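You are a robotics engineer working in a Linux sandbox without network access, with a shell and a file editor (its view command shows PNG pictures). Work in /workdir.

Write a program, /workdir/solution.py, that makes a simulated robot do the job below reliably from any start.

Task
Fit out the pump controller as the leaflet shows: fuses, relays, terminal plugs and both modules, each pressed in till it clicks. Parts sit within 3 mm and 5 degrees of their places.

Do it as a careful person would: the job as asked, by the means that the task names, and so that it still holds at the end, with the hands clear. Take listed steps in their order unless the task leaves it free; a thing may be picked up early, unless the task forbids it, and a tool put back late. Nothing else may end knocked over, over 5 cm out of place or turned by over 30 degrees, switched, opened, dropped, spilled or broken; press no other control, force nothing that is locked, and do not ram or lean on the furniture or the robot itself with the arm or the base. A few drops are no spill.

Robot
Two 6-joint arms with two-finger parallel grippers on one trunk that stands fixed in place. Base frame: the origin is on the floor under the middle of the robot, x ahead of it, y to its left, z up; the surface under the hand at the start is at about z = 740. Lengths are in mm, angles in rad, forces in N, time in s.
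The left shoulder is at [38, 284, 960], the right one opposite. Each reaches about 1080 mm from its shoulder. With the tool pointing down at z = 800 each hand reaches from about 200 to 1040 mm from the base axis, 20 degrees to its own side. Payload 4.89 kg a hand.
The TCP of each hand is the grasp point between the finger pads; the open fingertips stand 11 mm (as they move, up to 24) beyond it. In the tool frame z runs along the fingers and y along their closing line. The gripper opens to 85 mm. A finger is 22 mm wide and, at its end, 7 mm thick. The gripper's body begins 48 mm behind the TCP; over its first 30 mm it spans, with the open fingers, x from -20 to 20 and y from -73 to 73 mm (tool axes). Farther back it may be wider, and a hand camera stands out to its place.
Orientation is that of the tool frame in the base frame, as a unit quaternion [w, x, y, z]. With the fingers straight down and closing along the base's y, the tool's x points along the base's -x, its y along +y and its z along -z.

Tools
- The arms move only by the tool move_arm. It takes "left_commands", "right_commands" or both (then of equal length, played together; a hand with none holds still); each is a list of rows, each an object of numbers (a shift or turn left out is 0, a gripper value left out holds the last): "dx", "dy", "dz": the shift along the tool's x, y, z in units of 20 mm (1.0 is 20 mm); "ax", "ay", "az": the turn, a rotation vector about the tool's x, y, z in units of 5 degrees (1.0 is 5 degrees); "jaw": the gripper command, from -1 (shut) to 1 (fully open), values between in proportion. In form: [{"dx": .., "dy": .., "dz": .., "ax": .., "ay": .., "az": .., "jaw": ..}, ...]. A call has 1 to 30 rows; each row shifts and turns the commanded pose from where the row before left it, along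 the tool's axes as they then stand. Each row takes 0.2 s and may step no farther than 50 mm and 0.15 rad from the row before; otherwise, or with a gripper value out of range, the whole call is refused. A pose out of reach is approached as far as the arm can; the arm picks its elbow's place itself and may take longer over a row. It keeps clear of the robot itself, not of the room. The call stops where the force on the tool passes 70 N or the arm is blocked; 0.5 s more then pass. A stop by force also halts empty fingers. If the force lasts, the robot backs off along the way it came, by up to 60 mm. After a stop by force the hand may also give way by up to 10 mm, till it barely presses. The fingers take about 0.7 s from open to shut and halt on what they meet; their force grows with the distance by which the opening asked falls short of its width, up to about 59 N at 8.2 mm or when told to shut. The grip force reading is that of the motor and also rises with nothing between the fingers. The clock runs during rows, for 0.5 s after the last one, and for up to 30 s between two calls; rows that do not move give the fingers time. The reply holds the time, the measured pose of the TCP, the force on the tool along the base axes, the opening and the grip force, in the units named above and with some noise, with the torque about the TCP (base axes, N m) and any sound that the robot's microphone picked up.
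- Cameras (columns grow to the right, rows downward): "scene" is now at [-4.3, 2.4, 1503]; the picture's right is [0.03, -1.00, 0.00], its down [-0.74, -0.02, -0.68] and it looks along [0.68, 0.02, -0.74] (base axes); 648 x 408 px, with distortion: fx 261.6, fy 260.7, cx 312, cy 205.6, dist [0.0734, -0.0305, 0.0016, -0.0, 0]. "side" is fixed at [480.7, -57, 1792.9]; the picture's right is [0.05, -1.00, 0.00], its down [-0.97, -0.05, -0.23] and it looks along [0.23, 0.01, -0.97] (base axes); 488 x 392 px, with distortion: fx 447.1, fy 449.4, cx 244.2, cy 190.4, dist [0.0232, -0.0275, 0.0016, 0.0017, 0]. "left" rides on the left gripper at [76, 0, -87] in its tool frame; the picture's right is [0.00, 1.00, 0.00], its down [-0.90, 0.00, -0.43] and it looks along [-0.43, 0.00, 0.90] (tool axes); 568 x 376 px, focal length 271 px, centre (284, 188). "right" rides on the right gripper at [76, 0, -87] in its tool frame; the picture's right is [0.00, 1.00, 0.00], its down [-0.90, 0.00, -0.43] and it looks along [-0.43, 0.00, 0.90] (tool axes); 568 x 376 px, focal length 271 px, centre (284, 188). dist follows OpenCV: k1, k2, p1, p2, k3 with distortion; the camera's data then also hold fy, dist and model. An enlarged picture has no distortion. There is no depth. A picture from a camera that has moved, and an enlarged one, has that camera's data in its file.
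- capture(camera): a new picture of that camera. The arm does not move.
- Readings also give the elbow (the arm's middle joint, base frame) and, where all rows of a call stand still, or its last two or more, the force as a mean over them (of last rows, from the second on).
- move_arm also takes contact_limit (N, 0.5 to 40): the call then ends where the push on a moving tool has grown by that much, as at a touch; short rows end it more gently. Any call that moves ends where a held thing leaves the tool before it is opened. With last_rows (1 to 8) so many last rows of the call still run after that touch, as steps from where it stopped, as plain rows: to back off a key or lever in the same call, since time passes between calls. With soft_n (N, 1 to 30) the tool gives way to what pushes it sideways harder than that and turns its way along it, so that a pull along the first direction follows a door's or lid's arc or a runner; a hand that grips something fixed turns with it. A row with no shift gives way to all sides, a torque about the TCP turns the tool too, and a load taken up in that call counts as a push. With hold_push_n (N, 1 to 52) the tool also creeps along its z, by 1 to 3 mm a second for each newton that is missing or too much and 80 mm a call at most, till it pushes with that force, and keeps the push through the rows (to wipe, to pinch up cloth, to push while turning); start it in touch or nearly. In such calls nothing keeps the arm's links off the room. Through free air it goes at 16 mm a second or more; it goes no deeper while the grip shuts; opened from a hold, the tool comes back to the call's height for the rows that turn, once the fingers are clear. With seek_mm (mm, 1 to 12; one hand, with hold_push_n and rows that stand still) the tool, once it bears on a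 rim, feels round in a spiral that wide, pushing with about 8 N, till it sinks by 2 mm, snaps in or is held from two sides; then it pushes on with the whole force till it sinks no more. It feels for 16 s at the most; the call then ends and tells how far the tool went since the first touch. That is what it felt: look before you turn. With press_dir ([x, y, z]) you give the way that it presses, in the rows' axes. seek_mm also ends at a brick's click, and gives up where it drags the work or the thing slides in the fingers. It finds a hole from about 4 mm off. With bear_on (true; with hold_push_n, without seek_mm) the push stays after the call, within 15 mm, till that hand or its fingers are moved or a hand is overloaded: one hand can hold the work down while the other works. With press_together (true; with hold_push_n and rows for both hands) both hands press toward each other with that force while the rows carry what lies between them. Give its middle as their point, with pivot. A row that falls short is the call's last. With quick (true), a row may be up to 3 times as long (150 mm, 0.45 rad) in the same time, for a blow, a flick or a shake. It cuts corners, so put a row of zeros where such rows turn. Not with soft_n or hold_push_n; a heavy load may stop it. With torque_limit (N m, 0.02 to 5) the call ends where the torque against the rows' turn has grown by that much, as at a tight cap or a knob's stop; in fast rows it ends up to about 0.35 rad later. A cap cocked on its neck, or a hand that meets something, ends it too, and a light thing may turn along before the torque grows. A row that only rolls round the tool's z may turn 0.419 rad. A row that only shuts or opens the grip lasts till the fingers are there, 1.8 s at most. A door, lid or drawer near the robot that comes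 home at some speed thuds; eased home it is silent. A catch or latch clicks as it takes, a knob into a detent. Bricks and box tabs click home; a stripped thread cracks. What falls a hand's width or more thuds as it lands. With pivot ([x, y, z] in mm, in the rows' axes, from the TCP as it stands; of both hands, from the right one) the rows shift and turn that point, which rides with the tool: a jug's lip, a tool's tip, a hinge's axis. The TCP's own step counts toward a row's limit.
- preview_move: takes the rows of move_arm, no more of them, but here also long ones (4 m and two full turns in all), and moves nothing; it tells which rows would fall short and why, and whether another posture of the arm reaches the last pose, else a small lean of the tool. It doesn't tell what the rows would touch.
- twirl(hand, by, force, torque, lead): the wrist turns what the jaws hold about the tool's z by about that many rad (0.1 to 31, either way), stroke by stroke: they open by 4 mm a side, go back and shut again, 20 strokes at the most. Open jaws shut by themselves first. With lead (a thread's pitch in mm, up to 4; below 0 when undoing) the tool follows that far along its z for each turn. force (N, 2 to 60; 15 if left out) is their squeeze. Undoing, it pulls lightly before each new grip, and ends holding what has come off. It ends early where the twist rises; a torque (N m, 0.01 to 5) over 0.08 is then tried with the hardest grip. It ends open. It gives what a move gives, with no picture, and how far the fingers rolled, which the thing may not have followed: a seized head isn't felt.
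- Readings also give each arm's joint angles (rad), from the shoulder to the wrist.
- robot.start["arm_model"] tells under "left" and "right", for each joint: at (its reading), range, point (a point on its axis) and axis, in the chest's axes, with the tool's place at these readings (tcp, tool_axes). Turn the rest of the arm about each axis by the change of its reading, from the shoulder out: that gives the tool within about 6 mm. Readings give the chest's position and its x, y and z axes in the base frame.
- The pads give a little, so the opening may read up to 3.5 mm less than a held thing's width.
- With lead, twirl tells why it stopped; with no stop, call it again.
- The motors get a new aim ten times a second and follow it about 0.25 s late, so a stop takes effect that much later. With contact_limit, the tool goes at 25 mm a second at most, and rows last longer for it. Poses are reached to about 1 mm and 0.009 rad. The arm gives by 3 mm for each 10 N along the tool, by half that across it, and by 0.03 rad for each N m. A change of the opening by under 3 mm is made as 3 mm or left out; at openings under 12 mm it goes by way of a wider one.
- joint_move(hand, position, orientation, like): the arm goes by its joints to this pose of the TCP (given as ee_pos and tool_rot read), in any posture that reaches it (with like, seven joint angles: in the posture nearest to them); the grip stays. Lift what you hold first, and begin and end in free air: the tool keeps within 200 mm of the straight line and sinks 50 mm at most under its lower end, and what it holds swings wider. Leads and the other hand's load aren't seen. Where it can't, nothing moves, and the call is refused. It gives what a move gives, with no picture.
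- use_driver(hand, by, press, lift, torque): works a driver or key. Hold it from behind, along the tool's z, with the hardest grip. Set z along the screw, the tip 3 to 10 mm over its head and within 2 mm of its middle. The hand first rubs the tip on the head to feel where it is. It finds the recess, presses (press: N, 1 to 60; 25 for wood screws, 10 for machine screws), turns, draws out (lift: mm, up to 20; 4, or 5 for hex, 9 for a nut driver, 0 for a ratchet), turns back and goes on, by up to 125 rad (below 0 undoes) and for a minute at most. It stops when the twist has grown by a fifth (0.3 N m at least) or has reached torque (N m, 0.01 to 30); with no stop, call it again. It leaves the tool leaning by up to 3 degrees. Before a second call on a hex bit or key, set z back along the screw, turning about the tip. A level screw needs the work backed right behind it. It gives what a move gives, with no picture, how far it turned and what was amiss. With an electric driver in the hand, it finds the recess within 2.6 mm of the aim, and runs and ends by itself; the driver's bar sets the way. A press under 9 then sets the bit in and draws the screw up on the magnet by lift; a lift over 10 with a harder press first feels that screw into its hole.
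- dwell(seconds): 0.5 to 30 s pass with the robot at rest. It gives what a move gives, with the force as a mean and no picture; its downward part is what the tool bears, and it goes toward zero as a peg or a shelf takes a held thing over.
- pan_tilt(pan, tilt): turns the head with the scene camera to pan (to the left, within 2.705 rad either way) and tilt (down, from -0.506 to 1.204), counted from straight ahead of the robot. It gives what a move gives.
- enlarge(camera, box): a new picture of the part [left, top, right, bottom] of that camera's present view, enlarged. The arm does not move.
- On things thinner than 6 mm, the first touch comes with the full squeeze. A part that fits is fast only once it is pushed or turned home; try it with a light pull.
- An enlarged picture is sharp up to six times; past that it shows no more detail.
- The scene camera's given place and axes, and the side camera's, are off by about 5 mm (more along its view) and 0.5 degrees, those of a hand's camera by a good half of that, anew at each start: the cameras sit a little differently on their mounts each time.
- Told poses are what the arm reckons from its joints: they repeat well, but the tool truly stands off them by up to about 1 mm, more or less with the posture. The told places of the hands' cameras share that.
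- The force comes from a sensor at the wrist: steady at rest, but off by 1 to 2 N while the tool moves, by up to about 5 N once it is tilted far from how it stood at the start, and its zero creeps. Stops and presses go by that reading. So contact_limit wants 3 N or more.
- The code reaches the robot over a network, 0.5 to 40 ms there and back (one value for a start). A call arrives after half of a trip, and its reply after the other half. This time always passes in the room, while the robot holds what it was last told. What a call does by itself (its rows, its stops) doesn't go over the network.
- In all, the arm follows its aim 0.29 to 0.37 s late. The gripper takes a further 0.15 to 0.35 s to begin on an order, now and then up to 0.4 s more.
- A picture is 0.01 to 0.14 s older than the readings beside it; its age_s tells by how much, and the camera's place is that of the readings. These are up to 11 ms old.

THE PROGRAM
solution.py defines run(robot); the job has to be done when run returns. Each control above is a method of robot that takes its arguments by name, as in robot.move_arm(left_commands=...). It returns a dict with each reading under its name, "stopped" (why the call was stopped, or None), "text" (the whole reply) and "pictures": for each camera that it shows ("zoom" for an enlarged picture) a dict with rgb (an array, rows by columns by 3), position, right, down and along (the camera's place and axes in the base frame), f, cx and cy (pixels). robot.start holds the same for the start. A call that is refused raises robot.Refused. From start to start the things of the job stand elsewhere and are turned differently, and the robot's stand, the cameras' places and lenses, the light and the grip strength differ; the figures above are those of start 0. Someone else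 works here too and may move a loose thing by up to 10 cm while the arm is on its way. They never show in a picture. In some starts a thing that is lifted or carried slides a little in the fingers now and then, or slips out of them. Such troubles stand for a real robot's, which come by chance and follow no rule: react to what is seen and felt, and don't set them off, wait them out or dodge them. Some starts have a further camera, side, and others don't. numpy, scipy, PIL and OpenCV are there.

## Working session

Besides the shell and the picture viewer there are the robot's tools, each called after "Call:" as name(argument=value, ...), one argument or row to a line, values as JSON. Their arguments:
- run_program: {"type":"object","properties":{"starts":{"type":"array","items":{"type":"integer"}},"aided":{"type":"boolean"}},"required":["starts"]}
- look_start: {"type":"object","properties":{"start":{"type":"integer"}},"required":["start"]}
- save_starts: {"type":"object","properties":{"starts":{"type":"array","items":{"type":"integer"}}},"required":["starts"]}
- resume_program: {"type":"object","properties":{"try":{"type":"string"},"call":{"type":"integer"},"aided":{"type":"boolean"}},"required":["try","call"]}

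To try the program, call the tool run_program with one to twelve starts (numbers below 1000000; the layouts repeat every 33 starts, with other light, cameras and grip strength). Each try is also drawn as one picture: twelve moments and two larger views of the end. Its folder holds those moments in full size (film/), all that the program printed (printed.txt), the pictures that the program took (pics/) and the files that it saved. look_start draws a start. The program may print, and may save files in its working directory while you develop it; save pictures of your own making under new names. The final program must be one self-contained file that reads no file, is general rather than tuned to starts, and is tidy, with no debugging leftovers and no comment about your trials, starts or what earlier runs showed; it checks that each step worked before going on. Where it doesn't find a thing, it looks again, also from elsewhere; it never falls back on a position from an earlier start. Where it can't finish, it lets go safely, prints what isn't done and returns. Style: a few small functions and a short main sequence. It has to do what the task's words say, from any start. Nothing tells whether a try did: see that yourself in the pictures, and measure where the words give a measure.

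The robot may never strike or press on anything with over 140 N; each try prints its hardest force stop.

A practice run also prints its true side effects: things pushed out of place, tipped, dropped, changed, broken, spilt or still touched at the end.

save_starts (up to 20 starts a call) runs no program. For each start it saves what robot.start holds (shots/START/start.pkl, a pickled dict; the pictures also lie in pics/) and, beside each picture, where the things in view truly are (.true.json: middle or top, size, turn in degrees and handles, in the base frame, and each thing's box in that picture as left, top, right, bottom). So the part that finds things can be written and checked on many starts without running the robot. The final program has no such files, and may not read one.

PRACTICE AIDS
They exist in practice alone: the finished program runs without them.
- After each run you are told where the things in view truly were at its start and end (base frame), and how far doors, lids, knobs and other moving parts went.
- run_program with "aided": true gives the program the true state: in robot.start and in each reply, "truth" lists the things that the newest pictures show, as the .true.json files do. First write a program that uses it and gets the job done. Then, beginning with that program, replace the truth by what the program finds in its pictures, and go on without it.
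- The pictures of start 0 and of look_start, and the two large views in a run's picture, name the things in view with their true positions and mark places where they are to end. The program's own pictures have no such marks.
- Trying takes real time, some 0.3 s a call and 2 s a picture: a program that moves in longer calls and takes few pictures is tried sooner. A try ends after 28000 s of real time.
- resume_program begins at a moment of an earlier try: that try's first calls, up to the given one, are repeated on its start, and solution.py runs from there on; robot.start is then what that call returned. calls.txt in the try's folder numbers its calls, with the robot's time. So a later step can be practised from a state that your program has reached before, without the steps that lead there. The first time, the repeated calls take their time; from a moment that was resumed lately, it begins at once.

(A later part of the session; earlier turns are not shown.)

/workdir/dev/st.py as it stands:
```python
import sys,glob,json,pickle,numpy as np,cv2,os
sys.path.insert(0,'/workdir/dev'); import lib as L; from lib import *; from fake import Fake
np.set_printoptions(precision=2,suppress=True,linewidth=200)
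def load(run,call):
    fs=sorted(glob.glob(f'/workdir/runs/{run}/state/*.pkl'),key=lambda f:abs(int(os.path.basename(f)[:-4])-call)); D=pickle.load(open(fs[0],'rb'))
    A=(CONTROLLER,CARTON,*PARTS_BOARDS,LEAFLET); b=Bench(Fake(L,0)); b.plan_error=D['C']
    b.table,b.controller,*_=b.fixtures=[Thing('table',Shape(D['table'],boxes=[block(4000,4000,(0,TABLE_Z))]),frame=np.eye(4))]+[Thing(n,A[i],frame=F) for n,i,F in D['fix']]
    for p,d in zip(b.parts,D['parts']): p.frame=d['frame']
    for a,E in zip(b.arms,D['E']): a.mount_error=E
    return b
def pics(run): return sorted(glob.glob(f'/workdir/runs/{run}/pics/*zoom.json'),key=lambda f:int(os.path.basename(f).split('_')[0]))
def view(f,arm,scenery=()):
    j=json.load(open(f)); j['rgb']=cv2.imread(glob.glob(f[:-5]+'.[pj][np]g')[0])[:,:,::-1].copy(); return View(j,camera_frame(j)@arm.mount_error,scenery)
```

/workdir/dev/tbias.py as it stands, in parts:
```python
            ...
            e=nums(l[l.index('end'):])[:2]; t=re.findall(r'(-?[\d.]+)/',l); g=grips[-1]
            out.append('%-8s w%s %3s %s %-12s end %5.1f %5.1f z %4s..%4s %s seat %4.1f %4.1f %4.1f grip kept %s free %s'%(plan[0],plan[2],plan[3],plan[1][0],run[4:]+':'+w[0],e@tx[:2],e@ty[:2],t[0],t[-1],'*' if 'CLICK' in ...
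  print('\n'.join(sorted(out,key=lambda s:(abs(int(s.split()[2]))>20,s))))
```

Call:
run_program(
  starts=[42,43,44,45,46,47,48],
)

```text
start 42: the program ran to its end; ended at 1440 s after 866 calls; force stops 0; side effects: none; picture: runs/026_start42/film.png
truly, at the start (base frame, mm): pump controller middle [749.0, -28.0, 762.0], turned -7.0 degrees; pump relay middle [854.0, 407.0, 755.0], turned 4.0 degrees; pump fuse middle [941.0, 244.0, 745.0], turned -30.0 degrees; pump relay middle [820.0, 169.0, 751.0], turned 28.0 degrees; pump fuse middle [689.0, 398.0, 745.0], turned 13.0 degrees; pump relay middle [678.0, 237.0, 751.0], turned -83.0 degrees; pump fuse middle [680.0, 186.0, 745.0], turned -20.0 degrees; terminal plug middle [743.0, -194.0, 758.0], turned 131.0 degrees; terminal plug middle [944.0, -185.0, 752.0], turned 128.0 degrees; terminal plug middle [741.0, -400.0, 748.0], turned 104.0 degrees; network module middle [971.0, -252.0, 749.0], turned -33.0 degrees; display module middle [803.0, -381.0, 751.0], turned -87.0 degrees; parts board middle [820.0, -265.0, 751.0], turned -103.0 degrees; stock carton middle [780.0, -530.0, 770.0], turned -92.0 degrees; stock carton middle [950.0, -520.0, 770.0], turned -85.0 degrees
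truly, at the end (base frame, mm): pump controller middle [749.0, -28.0, 762.0], turned -7.0 degrees; pump relay middle [636.0, 35.0, 782.0], turned -7.0 degrees; pump fuse middle [629.0, -17.0, 767.0], turned 173.0 degrees; pump relay middle [690.0, 28.0, 781.0], turned -7.0 degrees; pump fuse middle [739.0, -31.0, 767.0], turned 173.0 degrees; pump relay middle [745.0, 21.0, 781.0], turned -7.0 degrees; pump fuse middle [684.0, -24.0, 767.0], turned -7.0 degrees; terminal plug middle [623.0, -69.0, 769.0], turned -7.0 degrees; terminal plug middle [682.0, -76.0, 769.0], turned -7.0 degrees; terminal plug middle [750.0, -85.0, 769.0], turned -7.0 degrees; network module middle [811.0, 13.0, 780.0], turned -7.0 degrees; display module middle [843.0, -76.0, 769.0], turned -7.0 degrees; stock carton middle [780.0, 530.0, 770.0], turned -87.0 degrees; stock carton middle [780.0, -530.0, 770.0], turned -92.0 degrees
866 all parts are home
866 end sb=3 t=1440 cpu=149 mem=333

start 43: the program ran to its end; ended at 1407 s after 848 calls; force stops 0; side effects: none; picture: runs/026_start43/film.png
truly, at the start (base frame, mm): pump controller middle [791.0, 4.0, 762.0], turned -96.0 degrees; pump relay middle [865.0, 391.0, 751.0], turned 89.0 degrees; pump fuse middle [817.0, 395.0, 745.0], turned 97.0 degrees; pump relay middle [661.0, 302.0, 751.0], turned -60.0 degrees; pump fuse middle [659.0, 209.0, 745.0], turned 82.0 degrees; pump relay middle [723.0, 350.0, 761.0], turned 9.0 degrees; pump fuse middle [739.0, 397.0, 745.0], turned -88.0 degrees; terminal plug middle [656.0, -84.0, 748.0], turned 27.0 degrees; terminal plug middle [949.0, -182.0, 748.0], turned -18.0 degrees; terminal plug middle [692.0, -396.0, 748.0], turned 160.0 degrees;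 network module middle [932.0, -278.0, 749.0], turned -83.0 degrees; display module middle [901.0, -396.0, 751.0], turned -168.0 degrees; parts board middle [800.0, 285.0, 751.0], turned -90.0 degrees; parts board middle [804.0, -275.0, 751.0], turned -96.0 degrees
truly, at the end (base frame, mm): pump controller middle [791.0, 4.0, 762.0], turned -96.0 degrees; pump relay middle [840.0, 9.0, 781.0], turned -96.0 degrees; pump fuse middle [800.0, 124.0, 767.0], turned -96.0 degrees; pump relay middle [846.0, 63.0, 781.0], turned -96.0 degrees; pump fuse middle [788.0, 15.0, 767.0], turned -96.0 degrees; pump relay middle [852.0, 118.0, 782.0], turned -96.0 degrees; pump fuse middle [794.0, 69.0, 767.0], turned -96.0 degrees; terminal plug middle [748.0, 129.0, 769.0], turned -96.0 degrees; terminal plug middle [742.0, 70.0, 769.0], turned -96.0 degrees; terminal plug middle [734.0, 2.0, 769.0], turned -96.0 degrees; network module middle [832.0, -58.0, 780.0], turned -96.0 degrees; display module middle [744.0, -92.0, 770.0], turned -96.0 degrees; stock carton middle [780.0, 530.0, 770.0], turned -87.0 degrees; stock carton middle [780.0, -530.0, 770.0], turned -92.0 degrees
848 all parts are home
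848 end sb=0 t=1407 cpu=142 mem=353

start 44: the program ran to its end; ended at 1486 s after 891 calls; force stops 0; side effects: none; picture: runs/026_start44/film.png
truly, at the start (base frame, mm): pump controller middle [796.0, -41.0, 762.0], turned -88.0 degrees; pump relay middle [704.0, 360.0, 751.0], turned -160.0 degrees; pump fuse middle [932.0, 54.0, 745.0], turned 169.0 degrees; pump relay middle [658.0, -28.0, 751.0], turned 45.0 degrees; pump fuse middle [652.0, 35.0, 745.0], turned 144.0 degrees; pump relay middle [721.0, 292.0, 761.0], turned 135.0 degrees; pump fuse middle [670.0, 246.0, 745.0], turned -75.0 degrees; terminal plug middle [707.0, -437.0, 748.0], turned 90.0 degrees; terminal plug middle [943.0, -222.0, 748.0], turned -168.0 degrees; terminal plug middle [929.0, -411.0, 748.0], turned -127.0 degrees; network module middle [832.0, -304.0, 753.0], turned -79.0 degrees; display module middle [658.0, -120.0, 751.0], turned 92.0 degrees; parts board middle [713.0, -311.0, 751.0], turned -87.0 degrees; parts board middle [800.0, 235.0, 751.0], turned -90.0 degrees; stock carton middle [780.0, 480.0, 770.0], turned -87.0 degrees
truly, at the end (base frame, mm): pump controller middle [796.0, -41.0, 762.0], turned -88.0 degrees; pump relay middle [839.0, 81.0, 781.0], turned -88.0 degrees; pump fuse middle [791.0, -31.0, 767.0], turned -88.0 degrees; pump relay middle [841.0, 26.0, 781.0], turned -88.0 degrees; pump fuse middle [789.0, 24.0, 767.0], turned 92.0 degrees; pump relay middle [843.0, -29.0, 781.0], turned -88.0 degrees; pump fuse middle [787.0, 79.0, 767.0], turned 92.0 degrees; terminal plug middle [735.0, 77.0, 769.0], turned -87.0 degrees; terminal plug middle [737.0, 17.0, 769.0], turned -88.0 degrees; terminal plug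 middle [740.0, -51.0, 769.0], turned -88.0 degrees; network module middle [846.0, -96.0, 780.0], turned -88.0 degrees; display module middle [764.0, -142.0, 769.0], turned -88.0 degrees; stock carton middle [780.0, -580.0, 770.0], turned -92.0 degrees; stock carton middle [780.0, 480.0, 770.0], turned -87.0 degrees
891 all parts are home
891 end sb=0 t=1486 cpu=143 mem=336

start 45: the program ran to its end; ended at 1279 s after 832 calls; force stops 1, the hardest at 70 N; side effects: none; picture: runs/026_start45/film.png
truly, at the start (base frame, mm): pump controller middle [641.0, 55.0, 762.0], turned -10.0 degrees; pump relay middle [929.0, 336.0, 761.0], turned -45.0 degrees; pump fuse middle [811.0, 255.0, 755.0], turned -79.0 degrees; pump relay middle [656.0, 364.0, 751.0], turned 125.0 degrees; pump fuse middle [773.0, 493.0, 745.0], turned -172.0 degrees; pump relay middle [764.0, 375.0, 761.0], turned -70.0 degrees; pump fuse middle [928.0, 479.0, 745.0], turned 33.0 degrees; terminal plug middle [940.0, 30.0, 748.0], turned 172.0 degrees; terminal plug middle [923.0, 88.0, 748.0], turned -28.0 degrees; terminal plug middle [693.0, -296.0, 748.0], turned -83.0 degrees; network module middle [908.0, -24.0, 749.0], turned 133.0 degrees; display module middle [652.0, -179.0, 751.0], turned 98.0 degrees; parts board middle [778.0, -202.0, 751.0], turned -103.0 degrees; stock carton middle [780.0, 630.0, 770.0], turned -87.0 degrees; parts board middle [834.0, 329.0, 751.0], turned -94.0 degrees
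truly, at the end (base frame, mm): pump controller middle [641.0, 55.0, 762.0], turned -10.0 degrees; pump relay middle [531.0, 123.0, 781.0], turned -10.0 degrees; pump fuse middle [577.0, 63.0, 767.0], turned -10.0 degrees; pump relay middle [640.0, 104.0, 781.0], turned -10.0 degrees; pump fuse middle [523.0, 72.0, 767.0], turned -10.0 degrees; pump relay middle [586.0, 114.0, 781.0], turned -10.0 degrees; pump fuse middle [631.0, 53.0, 767.0], turned -10.0 degrees; terminal plug middle [514.0, 20.0, 769.0], turned -10.0 degrees; terminal plug middle [573.0, 10.0, 769.0], turned -10.0 degrees; terminal plug middle [640.0, -2.0, 769.0], turned -10.0 degrees; network module middle [706.0, 93.0, 780.0], turned -10.0 degrees; display module middle [734.0, 3.0, 769.0], turned -10.0 degrees; stock carton middle [780.0, 630.0, 770.0], turned -87.0 degrees
832 all parts are home
832 end sb=0 t=1279 cpu=123 mem=333

start 46: the program ran to its end; ended at 1400 s after 869 calls; force stops 0; side effects: none; picture: runs/026_start46/film.png
truly, at the start (base frame, mm): pump controller middle [840.0, 0.0, 762.0], turned -90.0 degrees; pump relay middle [716.0, 279.0, 751.0], turned -174.0 degrees; pump fuse middle [868.0, 176.0, 745.0], turned -178.0 degrees; pump relay middle [709.0, 75.0, 751.0], turned -103.0 degrees; pump fuse middle [805.0, 415.0, 745.0], turned 117.0 degrees; pump relay middle [998.0, 112.0, 751.0], turned -170.0 degrees; pump fuse middle [962.0, 217.0, 745.0], turned -90.0 degrees; terminal plug middle [839.0, -417.0, 748.0], turned -69.0 degrees; terminal plug middle [954.0, -144.0, 748.0], turned -48.0 degrees; terminal plug middle [699.0, -238.0, 748.0], turned -25.0 degrees; network module middle [927.0, -244.0, 759.0], turned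 37.0 degrees; display module middle [719.0, -330.0, 752.0], turned 150.0 degrees; parts board middle [850.0, 285.0, 751.0], turned -90.0 degrees; parts board middle [843.0, -300.0, 751.0], turned -91.0 degrees; stock carton middle [830.0, 530.0, 770.0], turned -87.0 degrees
truly, at the end (base frame, mm): pump controller middle [840.0, 0.0, 762.0], turned -90.0 degrees; pump relay middle [888.0, 10.0, 781.0], turned -90.0 degrees; pump fuse middle [836.0, 10.0, 767.0], turned 90.0 degrees; pump relay middle [888.0, 65.0, 781.0], turned -90.0 degrees; pump fuse middle [836.0, 65.0, 768.0], turned 90.0 degrees; pump relay middle [888.0, 120.0, 781.0], turned -90.0 degrees; pump fuse middle [836.0, 120.0, 767.0], turned 90.0 degrees; terminal plug middle [784.0, 120.0, 769.0], turned -91.0 degrees; terminal plug middle [784.0, 60.0, 769.0], turned -90.0 degrees; terminal plug middle [784.0, -8.0, 769.0], turned -91.0 degrees; network module middle [888.0, -57.0, 780.0], turned -90.0 degrees; display module middle [804.0, -100.0, 769.0], turned -90.0 degrees
869 all parts are home
869 end sb=1 t=1400 cpu=148 mem=333

start 47: the program ran to its end; ended at 1436 s after 884 calls; force stops 0; side effects: none; picture: runs/026_start47/film.png
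truly, at the start (base frame, mm): pump controller middle [780.0, 101.0, 762.0], turned -97.0 degrees; pump relay middle [902.0, 303.0, 753.0], turned 100.0 degrees; pump fuse middle [712.0, 503.0, 745.0], turned 113.0 degrees; pump relay middle [677.0, 394.0, 757.0], turned -108.0 degrees; pump fuse middle [791.0, 325.0, 755.0], turned -65.0 degrees; pump relay middle [932.0, 84.0, 751.0], turned 57.0 degrees; pump fuse middle [796.0, 461.0, 755.0], turned 111.0 degrees; terminal plug middle [677.0, -150.0, 748.0], turned 22.0 degrees; terminal plug middle [751.0, -94.0, 748.0], turned -159.0 degrees; terminal plug middle [922.0, -113.0, 748.0], turned 91.0 degrees; network module middle [745.0, -287.0, 755.0], turned -78.0 degrees; display module middle [824.0, -194.0, 761.0], turned -177.0 degrees; parts board middle [830.0, -201.0, 751.0], turned -70.0 degrees; stock carton middle [780.0, 630.0, 770.0], turned -87.0 degrees; parts board middle [789.0, 384.0, 751.0], turned -90.0 degrees; stock carton middle [780.0, -430.0, 770.0], turned -92.0 degrees
truly, at the end (base frame, mm): pump controller middle [780.0, 101.0, 762.0], turned -97.0 degrees; pump relay middle [829.0, 105.0, 781.0], turned -97.0 degrees; pump fuse middle [791.0, 221.0, 767.0], turned 83.0 degrees; pump relay middle [843.0, 214.0, 781.0], turned -97.0 degrees; pump fuse middle [777.0, 112.0, 767.0], turned 83.0 degrees; pump relay middle [836.0, 160.0, 782.0], turned -97.0 degrees; pump fuse middle [784.0, 166.0, 767.0], turned -97.0 degrees; terminal plug middle [739.0, 227.0, 769.0], turned -97.0 degrees; terminal plug middle [732.0, 168.0, 769.0], turned -97.0 degrees; terminal plug middle [723.0, 100.0, 769.0], turned -97.0 degrees; network module middle [820.0, 39.0, 780.0], turned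 -97.0 degrees; display module middle [732.0, 7.0, 769.0], turned -97.0 degrees; stock carton middle [780.0, 630.0, 770.0], turned -87.0 degrees
884 all parts are home
884 end sb=3 t=1436 cpu=155 mem=336

start 48: the program ran to its end; ended at 1511 s after 886 calls; force stops 0; side effects: none; picture: runs/026_start48/film.png
truly, at the start (base frame, mm): pump controller middle [688.0, -3.0, 762.0], turned 67.0 degrees; pump relay middle [880.0, 399.0, 751.0], turned -77.0 degrees; pump fuse middle [836.0, 395.0, 745.0], turned -73.0 degrees; pump relay middle [790.0, 284.0, 761.0], turned -132.0 degrees; pump fuse middle [955.0, 18.0, 745.0], turned -177.0 degrees; pump relay middle [725.0, 385.0, 751.0], turned 105.0 degrees; pump fuse middle [930.0, 136.0, 745.0], turned 124.0 degrees; terminal plug middle [760.0, -389.0, 748.0], turned -79.0 degrees; terminal plug middle [963.0, -327.0, 748.0], turned 29.0 degrees; terminal plug middle [743.0, -267.0, 754.0], turned -66.0 degrees; network module middle [906.0, -147.0, 749.0], turned 118.0 degrees; display module middle [981.0, -218.0, 751.0], turned -77.0 degrees; parts board middle [850.0, -285.0, 751.0], turned -90.0 degrees
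truly, at the end (base frame, mm): pump controller middle [688.0, -3.0, 762.0], turned 67.0 degrees; pump relay middle [618.0, -44.0, 781.0], turned 67.0 degrees; pump fuse middle [645.0, -115.0, 767.0], turned -113.0 degrees; pump relay middle [597.0, -95.0, 781.0], turned 67.0 degrees; pump fuse middle [687.0, -14.0, 767.0], turned -113.0 degrees; pump relay middle [640.0, 6.0, 781.0], turned 67.0 degrees; pump fuse middle [666.0, -64.0, 767.0], turned -113.0 degrees; terminal plug middle [693.0, -136.0, 769.0], turned 67.0 degrees; terminal plug middle [716.0, -81.0, 769.0], turned 67.0 degrees; terminal plug middle [743.0, -18.0, 769.0], turned 67.0 degrees; network module middle [666.0, 68.0, 780.0], turned 67.0 degrees; display module middle [760.0, 75.0, 769.0], turned 67.0 degrees
886 all parts are home
886 end sb=2 t=1511 cpu=144 mem=353
```

```bash
cd /workdir; cp -r src dev/src_026; python3 tools/ins.py '026*' | grep -vE 'STAGE( MV)? B2 .* I\.[6-9][0-9]\[[0-9.]+ [0-9.]+ [0-9.]+\]$' | sed 's/ MV//g' | cut -c1-150; grep -h calib runs/026*/log.txt | sed -E 's/ +/ /g' | cut -c1-120
```

```text
42:140 fuse l w10 0>0 B2 [-0.3 -0.1] -4.5/-0..-4.5/-0 I.82[0.3 6.2 0] B56*  5.2/4..0.1/12 I.83[0.3 0.6 0.2]
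42:187 fuse l w10 0>0 B2 [-0.2 -0.1] -5.0/0..-5.0/0 I.82[0.2 6.6 0.4] B56*  5.5/2..-0.1/9 I.83[0.3 0.9 0.1]
42:233 fuse l w10 0>0 B2 [0.1 -0.3] -4.4/0..-4.4/0 I.84[0.2 6.5 0.1] B56*  5.7/2..0.4/8 I.83[0.3 0.5 0.4]
42:282 relay l w28 -28>45 B40* [0.3 0] 8.3/2..1.0/31 I.74[0.1 1.7 0.7]
42:345 relay l w28 -45>45 B40* [-0.4 -0.1] 7.5/3..0.8/25 I.76[0.2 1.2 0.7]
42:386 relay l w28 -45>45 ! stopped in row 4 (lef
42:428 relay l w22 0>0 B40* [0.3 0.4] 7.8/3..0.9/22 I.79[0.1 1.1 0.5]
42:465 green r w23 -30>60 STAGE ! stopped in row 10 (ri
42:490 green r w23 -43>45 B40* [0.5 0.5] 8.3/5..0.9/15 I.79[0.5 1 1.4]
42:531 orang r w30 45>-45 STAGE ! stopped in row 10 (ri
42:625 orang l w16 0>0 B40* [0.2 -0.3] 9.3/2..1.1/23 I.80[0.5 0.7 0.6]
42:719 blue l w16 0>0 B40* [-0.1 0] 8.1/3..0.7/16 I.76[0.3 0.9 0.2]
42:783 netwo l w46 -45>45 B40* [0.1 0.3] 7.9/4..0.6/23 I.78[0.3 0.2 0.4]
42:822 displ r w38 4>0 B40* [-0.3 0.3] 9.2/4..0.2/26 I.87[0.1 0.4 0.2]
43:155 fuse l w10 0>0 B2 [0.2 0.2] -4.4/-0..-4.4/-0 I.85[0.1 6.1 0.1] B56*  5.5/3..-0.4/14 I.86[0.5 0.5 0.1]
43:203 fuse l w10 0>0 B2 [0.2 0.2] -4.6/-1..-4.6/-1 I.83[0.1 6 0.4] B56*  5.3/2..-0.2/8 I.85[0.1 0.1 0.5]
43:252 fuse l w10 0>0 B2 [0.2 -0.8] -4.8/0..-4.8/0 I.87[0.4 6.2 0.1] B56*  5.1/4..-0.3/15 I.82[0.5 0.2 1.2]
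43:327 relay l w28 0>0 B40* [-0.3 -0.1] 7.5/3..0.9/27 I.80[0.2 1.4 0.6]
43:391 relay l w22 0>0 B40* [-0.1 -0] 8.1/2..0.3/31 I.80[0.2 0.6 0.2]
43:457 relay l w22 -45>45 B40* [0 -0.1] 7.8/3..0.3/29 I.76[0.3 0.8 1]
43:520 green l w16 0>0 B40* [0.3 0] 8.3/2..0.8/14 I.75[1 1.1 1.5]
43:585 orang l w16 -1>0 B40* [0 -0.2] 8.2/3..2.4/17 I.74[0.8 1.4 0.3]
43:648 blue l w16 0>0 B40* [-0.4 -0.7] 7.5/3..0.6/13 I.72[0.2 1 1.8]
43:762 netwo r w18 -45>45 B40* [0.1 0.2] 5.6/3..-1.8/27 I.76[0.5 0.2 0.9]
43:805 displ r w56 -4>0 B40* [-0.1 0.4] 8.6/3..1.1/17 I.83[0.7 1.3 0.3]
44:141 fuse l w10 0>0 B2 [0.1 0.2] -6.0/0..-6.0/0 I.88[0.5 6.1 0.2] B56*  5.0/3..-0.4/13 I.87[0.4 0.1 0.2]
44:192 fuse l w10 0>0 B2 [-0.4 0.1] -4.6/0..-4.6/0 I.86[0.3 5.8 0] B56*  5.2/3..1.0/10 I.84[0.5 0.9 1.1]
44:240 fuse l w10 -15>-15 B2 [0 -0.2] -4.6/-0..-4.6/-0 I.80[0.5 5.8 1] B56*  4.7/3..-0.1/8 I.85[0.6 0.2 0.8]
44:309 relay r w22 -45>45 B40* [-0.1 0.2] 7.4/3..-0.0/34 I.78[0.1 0.8 0.8]
44:382 relay l w22 0>0 B40* [-0.2 -0.5] 8.3/4..0.5/34 I.79[0.2 0.9 0.8]
44:457 relay l w22 0>0 B40* [-0.1 0.2] 8.1/4..0.3/29 I.81[0.4 0.6 0.4]
44:550 green l w16 0>0 B40* [-0.2 0.1] 8.3/3..0.5/19 I.72[0.7 0.8 1.1]
44:617 orang l w16 0>0 B40* [-0.2 0] 8.2/3..0.9/14 I.71[0.6 1.1 0.8]
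44:682 blue l w16 0>0 B40* [-0.5 0.2] 8.4/4..2.1/20 I.71[0.4 0.9 1.1]
44:798 netwo r w18 -45>45 B40* [0.2 -0.1] 7.3/3..-0.6/33 I.81[0.5 0.7 0.8]
44:844 displ l w56 -5>0 B40* [0.3 -0] 9.0/3..-0.1/26 I.87[0.5 0.6 0.5]
45:167 fuse l w10 0>0 B2 [0.5 -0.9] -4.7/-0..-4.7/-0 I.84[0.4 6.1 0] B56*  4.7/4..0.3/10 I.82[0.5 0.3 0.1]
45:217 fuse l w10 0>0 B2 [-0.1 -0.3] -5.4/0..-5.4/0 I.82[0.2 6.4 0.2] B56*  5.3/3..-0.3/10 I.81[0.5 0 0.1]
45:265 fuse l w10 0>0 B2 [-0.1 0] -4.5/0..-4.5/0 I.84[0.4 6.3 0.4] B56*  5.0/4..-0.2/8 I.83[0.8 0.3 0.2]
45:313 relay l w28 -45>45 B40* [-0.1 0] 7.3/4..0.6/31 I.76[0.2 1.5 0.6]
45:353 relay l w28 -45>45 B40* [-0.1 -0.1] 7.0/3..0.4/20 I.79[0.1 1.3 0.3]
45:391 relay l w28 -45>45 B40* [0.1 -0.1] 7.3/5..0.2/32 I.79[0.2 0.9 0.5]
45:485 green l w16 -1>0 B40* [0.3 -0.5] 7.7/2..0.6/11 I.76[0.9 1.3 1]
45:547 orang l w16 1>0 B40* [0.2 0.8] 8.6/2..2.3/13 I.77[0.3 1.3 2.3]
45:619 blue l w16 -45>45 B40 [-0 0.1] 7.8/2..0.9/43 I.71[0.5 3 4.9] B56*  2.4/3..-0.7/16 I.70[0.1 1.1 0.4]
45:714 netwo l w46 -45>45 B40 [-0 -0.1] 8.1/3..3.6/40 I.82[0.4 3.8 0.8] B56*  3.3/3..3.0/43 I.83[0.5 0.2 0.3]
45:789 displ l w56 -4>0 B40* [0.4 0.4] 8.7/2..-0.0/21 I.83[0.3 0.7 0.4]
46:142 fuse l w38 -17>0 B2 [0.2 -0] -4.2/-0..-4.2/-0 I.88[0.4 6.2 0.1] B56*  5.5/3..1.3/11 I.90[0.5 0 0.3]
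46:191 fuse l w10 15>15 B2 [-0.4 0.2] -4.7/-0..-4.7/-0 I.90[0.4 6.1 0.1] B56*  5.2/4..1.4/10 I.89[0.3 1.5 0.1]
46:237 fuse l w38 0>0 B2 [0.2 0.5] -4.9/0..-4.9/0 I.89[0.3 6.2 0.3] B56*  5.6/3..0.0/13 I.86[0.3 0.2 0.6]
46:287 relay l w28 45>-45 STAGE ! it has moved
46:323 relay l w22 0>0 B40* [-0.5 0.1] 8.2/4..0.3/35 I.81[0.3 0.6 0.3]
46:389 relay l w22 0>0 B40* [-0.2 -0.3] 7.9/4..0.0/33 I.80[0.1 0.8 0.3]
46:461 relay r w22 15>15 B40* [-0.3 -0.1] 8.0/4..0.6/29 I.73[0 0.9 0.4]
46:532 green l w16 -45>45 B40* [-0.1 0.5] 7.7/3..1.9/9 I.75[0.2 1 1]
46:620 orang l w16 0>0 B40* [-0.4 -0.4] 8.8/3..0.3/23 I.74[0.7 1.1 1]
46:687 blue l w16 0>0 B40* [0.5 -0.3] 7.9/2..0.5/12 I.74[0.4 1.2 1.3]
46:778 netwo r w18 -45>45 B40* [-0 -0.5] 7.6/5..0.7/36 I.78[0.3 0.3 0.8]
46:825 displ r w38 -5>0 B40* [-0.2 -0.1] 9.1/2..0.3/21 I.80[0.5 0.8 0.4]
47:145 fuse l w10 0>0 B2 [0.6 0] -4.2/0..-4.2/0 I.87[0.2 6 0.4] B56*  4.8/4..0.2/9 I.87[0.3 0.3 0.4]
47:193 fuse l w10 0>0 B2 [0.1 0.5] -4.2/-0..-4.2/-0 I.88[0.3 6.1 0.1] B56*  4.8/2..1.0/7 I.86[0.4 0.8 0.2]
47:242 fuse l w10 0>0 B2 [0.4 0] -4.1/0..-4.1/0 I.88[0.2 6.1 0.1] B56*  5.0/3..0.4/13 I.86[0 0.1 0.2]
47:309 relay l w22 0>0 B40 [0.7 0.4] 8.6/2..4.3/41 I.81[0.4 3.9 0.6] B56*  3.5/4..-0.1/30 I.81[0.3 0.5 0.6]
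47:405 relay l w22 -45>45 B40* [-0.2 -0.3] 7.8/3..1.2/18 I.76[0.2 1.5 1]
47:441 relay l w28 5>0 STAGE ! stopped in row 24 (le
47:490 relay l w22 0>0 B40 [-0.2 -0.1] 7.8/4..3.7/41 I.80[0.1 3.9 0.2] B56*  3.3/4..-0.4/33 I.82[0.2 0.5 0.2]
47:590 green l w16 -1>0 B40* [-0.1 0.3] 8.1/2..0.9/10 I.75[0.6 0.8 0.8]
47:629 orang r w30 -29>60 B40* [0.6 0.2] 7.4/3..-0.1/15 I.76[0.4 0.8 0.3]
47:714 blue l w16 0>0 B40* [0.1 0.1] 9.4/4..1.2/28 I.73[0.3 0.7 1.3]
47:754 netwo r w46 30>-45 STAGE ! stopped in row 17 (ri
47:779 netwo l w46 -45>45 STAGE ! stopped in row 14 (le
47:801 netwo l w18 -45>45 B40* [0.2 0.4] 7.9/2..-0.1/25 I.83[0.1 0.2 0.5]
47:842 displ r w38 4>0 B40* [-0.4 0.3] 9.2/3..0.5/19 I.83[0.8 0.5 0.3]
48:141 fuse l w0 0>0 STAGE B3 [0.2 0] -0.0/2..-0.0/2 I.79[555.7 21.7 39.8]
48:160 fuse l w10 0>0 B2 [0.2 0.4] -4.1/0..-4.1/0 I.84[0.2 6.3 0] B56*  4.8/4..0.8/10 I.83[0.5 0.6 0.6]
48:209 fuse l w10 15>15 B2 [0.4 0.3] -4.2/0..-4.2/0 I.84[0.2 6.3 0.1] B56*  5.1/3..-0.2/10 I.83[0.7 0 0.7]
48:257 fuse l w0 0>0 STAGE ! there is no clear way
48:292 fuse l w10 0>0 B2 [-0.1 0.1] -5.9/-0..-5.9/-0 I.84[0.2 6.5 0.1] B56*  5.3/3..-0.4/12 I.84[0.4 0.4 0.2]
48:367 relay l w22 0>0 B40* [-0.3 0.7] 7.9/4..0.8/28 I.74[0 0.9 1.3]
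48:435 relay r w28 -45>45 B40* [0.1 0] 8.2/2..0.7/30 I.76[0.7 1.6 0.6]
48:477 relay l w28 0>0 STAGE ! stopped in row 8 (lef
48:524 relay r w28 -45>45 B40* [-0.3 0.1] 8.1/4..0.8/32 I.77[0.2 0.9 0.3]
48:593 green l w16 1>0 B40* [0.2 0.2] 7.8/3..0.7/12 I.74[0.5 1 1.6]
48:681 orang l w16 -1>0 B40* [-0 -0.2] 8.7/3..0.6/22 I.73[0.7 0.7 1.5]
48:747 blue l w16 0>0 B40* [0.2 -0.3] 10.0/4..2.8/12 I.74[0.6 1.2 0.8]
48:804 netwo r w46 -45>45 B40* [0.2 -0.9] 7.6/4..0.5/23 I.79[0.7 0.2 2.3]
48:844 displ r w56 -10>-15 B40* [-0.3 -0.7] 8.8/4..0.3/19 I.86[0.7 0.9 0.4]
34 38 calib left [-2. 0.7 6.3 0. 0.1 -0.2] [748.8 -27.9 740. -0. 0. -7.1]
45 74 calib right [-1.5 -0.5 -5.6 -0.2 -0.1 0.3] [749.2 -28. 740. -0. 0. -7.2]
30 41 calib left [ 0.5 -1.2 7.1 -0.4 0.4 0.1] [790.8 4. 740. 0. -0. -96.2]
41 83 calib right [ 0.4 1. -6. 0.1 -0.2 -0. ] [790.8 3.3 740. 0. -0. -96.4]
35 45 calib left [ 1.7 -0.8 3.7 -0.2 -0.1 -0.3] [795.8 -40.7 740. -0. 0. -87.6]
46 81 calib right [-0.8 0.9 -0.1 -0. 0.2 0.4] [795.7 -40.8 740. -0. 0. -87.8]
34 36 calib left [-1.1 1.3 0.6 0.2 -0.5 0.3] [641.4 55. 740. -0. -0. -10. ]
45 71 calib right [ 0.1 -0.4 -0.7 0.3 -0.1 0.2] [641. 55.2 740. -0. -0. -9.9]
35 38 calib left [-2.9 -0.9 4.9 -0. -0.4 0.2] [840.2 -0.1 740. -0. 0. -90.2]
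46 75 calib right [-1.7 -0.3 3.4 -0.1 0. 0.1] [839.9 -0.3 740. -0. 0. -89.8]
30 37 calib left [ 1.2 -1.3 0.1 0.2 -0.2 0.1] [780. 101.5 740. -0. 0. -97.1]
42 80 calib right [ 0.3 -0.3 -1.9 0.3 -0.1 -0.1] [779.5 100.6 740. -0. 0. -97.2]
29 37 calib left [ 2.2 0.2 1.5 -0.3 0.3 -0.2] [687.5 -3.6 740. 0. -0. 67.1]
40 73 calib right [-0.1 -0.1 -0.5 0.1 0.1 -0.1] [687.6 -3.3 740. 0. -0. 67.1]
```

```bash
cd /workdir/dev && python3 tbias.py '026*' | sed 's/start//; s/grip kept/k/; s/  */ /g' | cut -c1-130
```

```text
blue w16 0 l 42:749 end 0.4 -0.0 z 8.1.. 0.7 * seat -0.4 0.1 0.2 k [0.1 0.2 0.1] free [ 0.4 -0. -0.5] 0.5
blue w16 0 l 43:681 end 0.0 -0.7 z 7.5.. 0.6 * seat 0.1 0.3 -0.0 k [ 0.1 -0.1 0.1] free [ 0.3 0. -0.3] 0.5
blue w16 0 l 44:717 end 0.1 0.1 z 8.4.. 0.8 * seat 0.1 -0.1 -0.3 k [0.1 0.1 0.1] free [0. 0. 0.] 0.2
blue w16 0 l 46:720 end 0.3 -0.0 z 7.9.. 0.5 * seat -0.2 0.4 -0.2 k [0.2 0. 0.1] free [ 0.2 0. -0.3] 0.1
blue w16 0 l 47:747 end 0.8 0.3 z 9.4.. 1.3 * seat -0.0 0.1 -0.7 k [0.4 0.1 0.3] free [-0.7 0. 1. ] 0.3
blue w16 0 l 48:773 end 1.1 0.3 z 10.0.. 2.7 * seat -0.6 -0.1 -0.0 k [1.3 0.3 0.8] free [-0.7 -0.1 1.2] 1.2
display w38 0 r 42:858 end 0.1 0.0 z 9.2.. 0.2 * seat 0.1 -0.6 0.3 k [ 0.2 -0.1 0.2] free [-0.1 0. 0. ] 0.1
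display w38 0 r 46:861 end 0.2 -0.6 z 9.1.. 0.3 * seat -0.1 0.2 0.4 k [-0.1 -0. -0.1] free [ 0.1 0. -0.2] -0.2
display w38 0 r 47:876 end -0.6 -0.4 z 9.2.. 0.5 * seat -0.7 1.3 0.8 k [-0.3 0.1 -0.2] free [ 0. 0. -0.] 0.2
display w56 0 l 44:882 end 0.3 0.7 z 9.0..-0.0 * seat -0.2 0.6 0.1 k [0.2 0.1 0.1] free [0. 0. 0.] 0.2
display w56 0 l 45:824 end 0.6 0.4 z 8.7..-0.0 * seat 0.1 -0.0 -0.1 k [-0.1 -0.2 -0.1] free [0. 0. 0.] -0.3
display w56 0 r 43:840 end 0.4 0.2 z 8.6.. 1.1 * seat 1.0 -0.4 -0.3 k [-0.2 0. -0.1] free [ 0.1 0. -0.1] -0.0
display w56 -15 r 48:877 end 1.0 -0.2 z 8.8.. 0.3 * seat -0.3 -0.1 -0.3 k [ 0.1 -0. 0.1] free [-0.3 0. 0.3] -0.1
green w16 0 l 43:550 end 0.2 0.2 z 8.3.. 0.8 * seat -0.9 0.2 -0.9 k [-0.3 0. -0.2] free [ 0.5 0.1 -0.5] 0.7
green w16 0 l 44:584 end 0.1 0.2 z 8.3.. 0.5 * seat -1.2 0.2 -0.6 k [-0. 0.3 0. ] free [ 0.1 -0.1 -0.1] 0.6
green w16 0 l 45:515 end -0.7 -0.5 z 7.7.. 0.6 * seat 0.6 -0.4 -0.4 k [-0.3 -0.2 -0.2] free [-0.2 0. 0.5] 0.8
green w16 0 l 47:622 end -0.1 0.1 z 8.1.. 0.9 * seat -0.3 0.2 -0.6 k [0. 0.2 0. ] free [0.1 0. 0.1] 1.0
green w16 0 l 48:621 end -0.1 -0.0 z 7.8.. 0.7 * seat -0.1 0.7 -0.3 k [0.3 0.1 0.2] free [ 1. 0.2 -1.5] 0.1
orange w16 0 l 42:661 end 0.8 0.2 z 9.3.. 1.1 * seat -0.5 -0.7 -0.2 k [0. 0. 0.] free [ 0.5 -0.1 -0.7] 0.4
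orange w16 0 l 43:616 end 0.2 -0.1 z 8.2.. 0.8 * seat 0.6 0.1 -0.2 k [-0.1 -0.1 -0. ] free [ 0.2 0. -0.2] 0.6
orange w16 0 l 44:649 end -0.1 -0.1 z 8.2.. 0.5 * seat 0.2 0.1 -0.5 k [-0. 0.1 -0. ] free [ 0.3 0. -0.4] 0.6
orange w16 0 l 45:580 end 0.5 -0.5 z 8.6.. 1.3 * seat -0.1 -0.2 -0.2 k [ 0. -0.4 0. ] free [ 0.4 0. -0.5] 0.2
orange w16 0 l 46:657 end 0.3 0.2 z 8.8.. 0.3 * seat 0.0 0.1 -0.6 k [0.2 0. 0.1] free [ 0.3 0. -0.4] 0.3
orange w16 0 l 48:714 end 0.3 -0.2 z 8.7.. 0.6 * seat 0.3 -0.1 0.2 k [0. 0.1 0. ] free [ 0.9 0.2 -1.1] 0.6
relay w22 0 l 42:458 end -0.7 0.3 z 7.8.. 0.8 * seat 0.3 -0.1 0.1 k [0. 0.1 0. ] free [-0. 0. 0.1] -0.0
relay w22 0 l 43:426 end 0.2 -0.1 z 8.1.. 0.3 * seat -0.3 0.1 -0.5 k [ 0.3 -0.1 0.2] free [ 0. 0. -0.] -0.2
relay w22 0 l 44:424 end 0.4 -0.3 z 8.3.. 0.7 * seat -0.4 0.0 -0.2 k [0.1 0. 0.1] free [-0.1 0. 0.2] 0.1
relay w22 0 l 44:494 end 0.2 0.4 z 8.1.. 0.3 * seat -0.1 0.2 -0.3 k [-0.1 0.1 -0.1] free [-0.1 0. 0.2] 0.3
relay w22 0 l 46:360 end 0.3 0.1 z 8.2.. 0.2 * seat 0.3 0.4 -0.4 k [-0.1 0. 0. ] free [-0.2 0. 0.3] -0.1
relay w22 0 l 46:428 end 0.2 -0.2 z 7.9..-0.1 * seat -0.1 0.4 -0.3 k [ 0.2 -0. 0.2] free [ 0.1 0. -0.1] -0.0
relay w22 0 l 47:345 end 0.8 0.3 z 8.6.. 4.3 - seat 0.7 -0.4 -0.4 k [0.2 0. 0.1] free [-0.3 0. 0.4] -0.3
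relay w22 0 l 47:530 end 0.4 0.1 z 7.8.. 3.7 - seat 0.1 0.1 -0.2 k [-0.1 0. -0.1] free [ 0.1 0. -0.1] -0.1
relay w22 0 l 48:402 end 0.3 0.3 z 7.9.. 0.8 * seat 0.5 0.2 -0.2 k [0. 0.1 0. ] free [-0. 0. 0.] -0.4
relay w22 15 r 46:499 end 0.3 -0.0 z 8.0.. 0.6 * seat -0.4 -0.3 -0.3 k [ 0.1 -0.1 0. ] free [ 0.2 0. -0.4] 0.0
relay w28 0 l 43:361 end 0.3 0.4 z 7.5.. 0.9 * seat 0.5 0.4 0.0 k [ 0.3 -0.1 0.2] free [-0.4 0. 0.5] 0.3
blue w16 45 l 45:658 end -1.4 -0.2 z 7.8.. 0.9 - seat 0.5 0.0 -0.6 k [-0.2 -0.2 -0.1] free [ 0.4 0. -0.5] 0.5
green w16 45 l 46:562 end -0.4 -0.2 z 7.7.. 1.6 * seat 0.6 -0.1 -0.4 k [ 0.1 -0.2 0.1] free [-2.5 0.1 3.3] -1.0
green w23 45 r 42:524 end 0.3 -0.1 z 8.3.. 0.9 * seat -0.4 -0.1 -0.5 k [-0. -0.1 -0. ] free [-2. 0.1 2.1] -3.5
network w18 45 l 47:835 end -0.5 0.1 z 7.9..-0.2 * seat -0.4 -0.4 -0.7 k [0. 0. 0.] free [0.3 0. 0.2] 0.9
network w18 45 r 43:798 end 0.1 0.4 z 5.6..-2.0 * seat 1.0 -1.5 -2.0 k [-0.3 0.1 -0.2] free [ 0.7 -0. -0.6] 1.3
network w18 45 r 44:837 end -0.0 0.1 z 7.3..-0.6 * seat 0.1 -0.2 -1.0 k [-0.1 0. -0. ] free [ 0.5 -0. 0.3] 1.9
network w18 45 r 46:818 end -0.1 -0.2 z 7.6.. 0.8 * seat -0.6 0.2 -0.6 k [-0. -0. -0.] free [0. 0. 0.1] 0.1
network w46 45 l 42:815 end -0.4 0.1 z 7.9.. 0.3 * seat -0.3 0.1 -0.1 k [-0.2 0.1 -0.1] free [-0.1 0. 0.1] 0.1
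network w46 45 l 45:749 end -0.2 -0.3 z 8.1.. 3.7 - seat -0.4 0.2 -0.2 k [ 0. -0.1 0. ] free [ 0.2 0. -0.3] 0.2
network w46 45 r 48:836 end 1.0 -0.4 z 7.6.. 0.5 * seat -0.5 0.1 -0.4 k [ 0.6 -0.1 0.5] free [0.5 0.1 1.8] 4.3
orange w30 60 r 47:659 end 0.3 0.3 z 7.4..-0.1 * seat -0.2 -1.7 -0.9 k [0. 0.1 0. ] free [ 0. 0. -0.5] -1.7
relay w22 45 l 43:490 end -0.1 -0.1 z 7.8.. 0.5 * seat 0.4 -0.3 -0.3 k [ 0. -0.1 0. ] free [ 0.1 0. -0.1] -0.1
relay w22 45 l 47:434 end -0.2 -0.1 z 7.8.. 1.1 * seat 0.3 -0.9 -0.5 k [-0.1 0. -0.1] free [0. 0. 0.] -0.1
relay w22 45 r 44:349 end 0.0 -0.2 z 7.4..-0.2 * seat 0.0 -0.5 -1.2 k [0. 0. 0.] free [ 0.5 0. -0.6] 0.1
relay w28 45 l 42:314 end -0.1 0.1 z 8.3.. 0.9 * seat -0.7 -0.1 -0.1 k [-0.2 0.1 -0.1] free [ 0.4 0. -0.4] 0.3
relay w28 45 l 42:379 end 0.3 0.1 z 7.5.. 0.8 * seat 0.1 0.1 0.1 k [-0.2 0.2 -0.1] free [ 0.2 0. -0.2] 0.1
relay w28 45 l 45:346 end -0.2 0.1 z 7.3.. 0.4 * seat 0.3 -0.2 -0.2 k [-0.1 -0.2 -0.1] free [ 0.5 0. -0.6] 0.4
relay w28 45 l 45:384 end 0.0 0.3 z 7.0.. 0.3 * seat 0.1 -0.2 0.0 k [-0.1 -0.2 -0.1] free [ 0.4 0. -0.6] 0.0
relay w28 45 l 45:426 end -0.0 0.2 z 7.3..-0.2 * seat 0.0 -0.0 0.5 k [ 0.1 -0.2 0.1] free [ 0.4 0. -0.6] 0.2
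relay w28 45 r 48:470 end -0.1 0.0 z 8.2.. 0.5 * seat -0.2 0.9 -0.3 k [ 1.2 -0.1 0.9] free [-0. 0. 0.1] 0.0
relay w28 45 r 48:560 end -0.2 0.3 z 8.1.. 0.9 * seat -0.9 0.2 0.2 k [0.9 0. 0.6] free [ 0. 0. -0.1] -0.1
```

```bash
cd /workdir && ls && wc -l src/*.py && cat tools/build.sh
```

```text
dev
pics
runs
shots
solution.py
src
start0
tools
  184 src/1_geometry.py
  126 src/2_models.py
  319 src/3_vision.py
  153 src/4_arms.py
  237 src/5_bench.py
  107 src/6_plan.py
  240 src/7_skills.py
 1366 total
#!/bin/bash
cd /workdir; cat src/[0-9]*.py > dev/lib.py; cat dev/lib.py "$@" > solution.py
```

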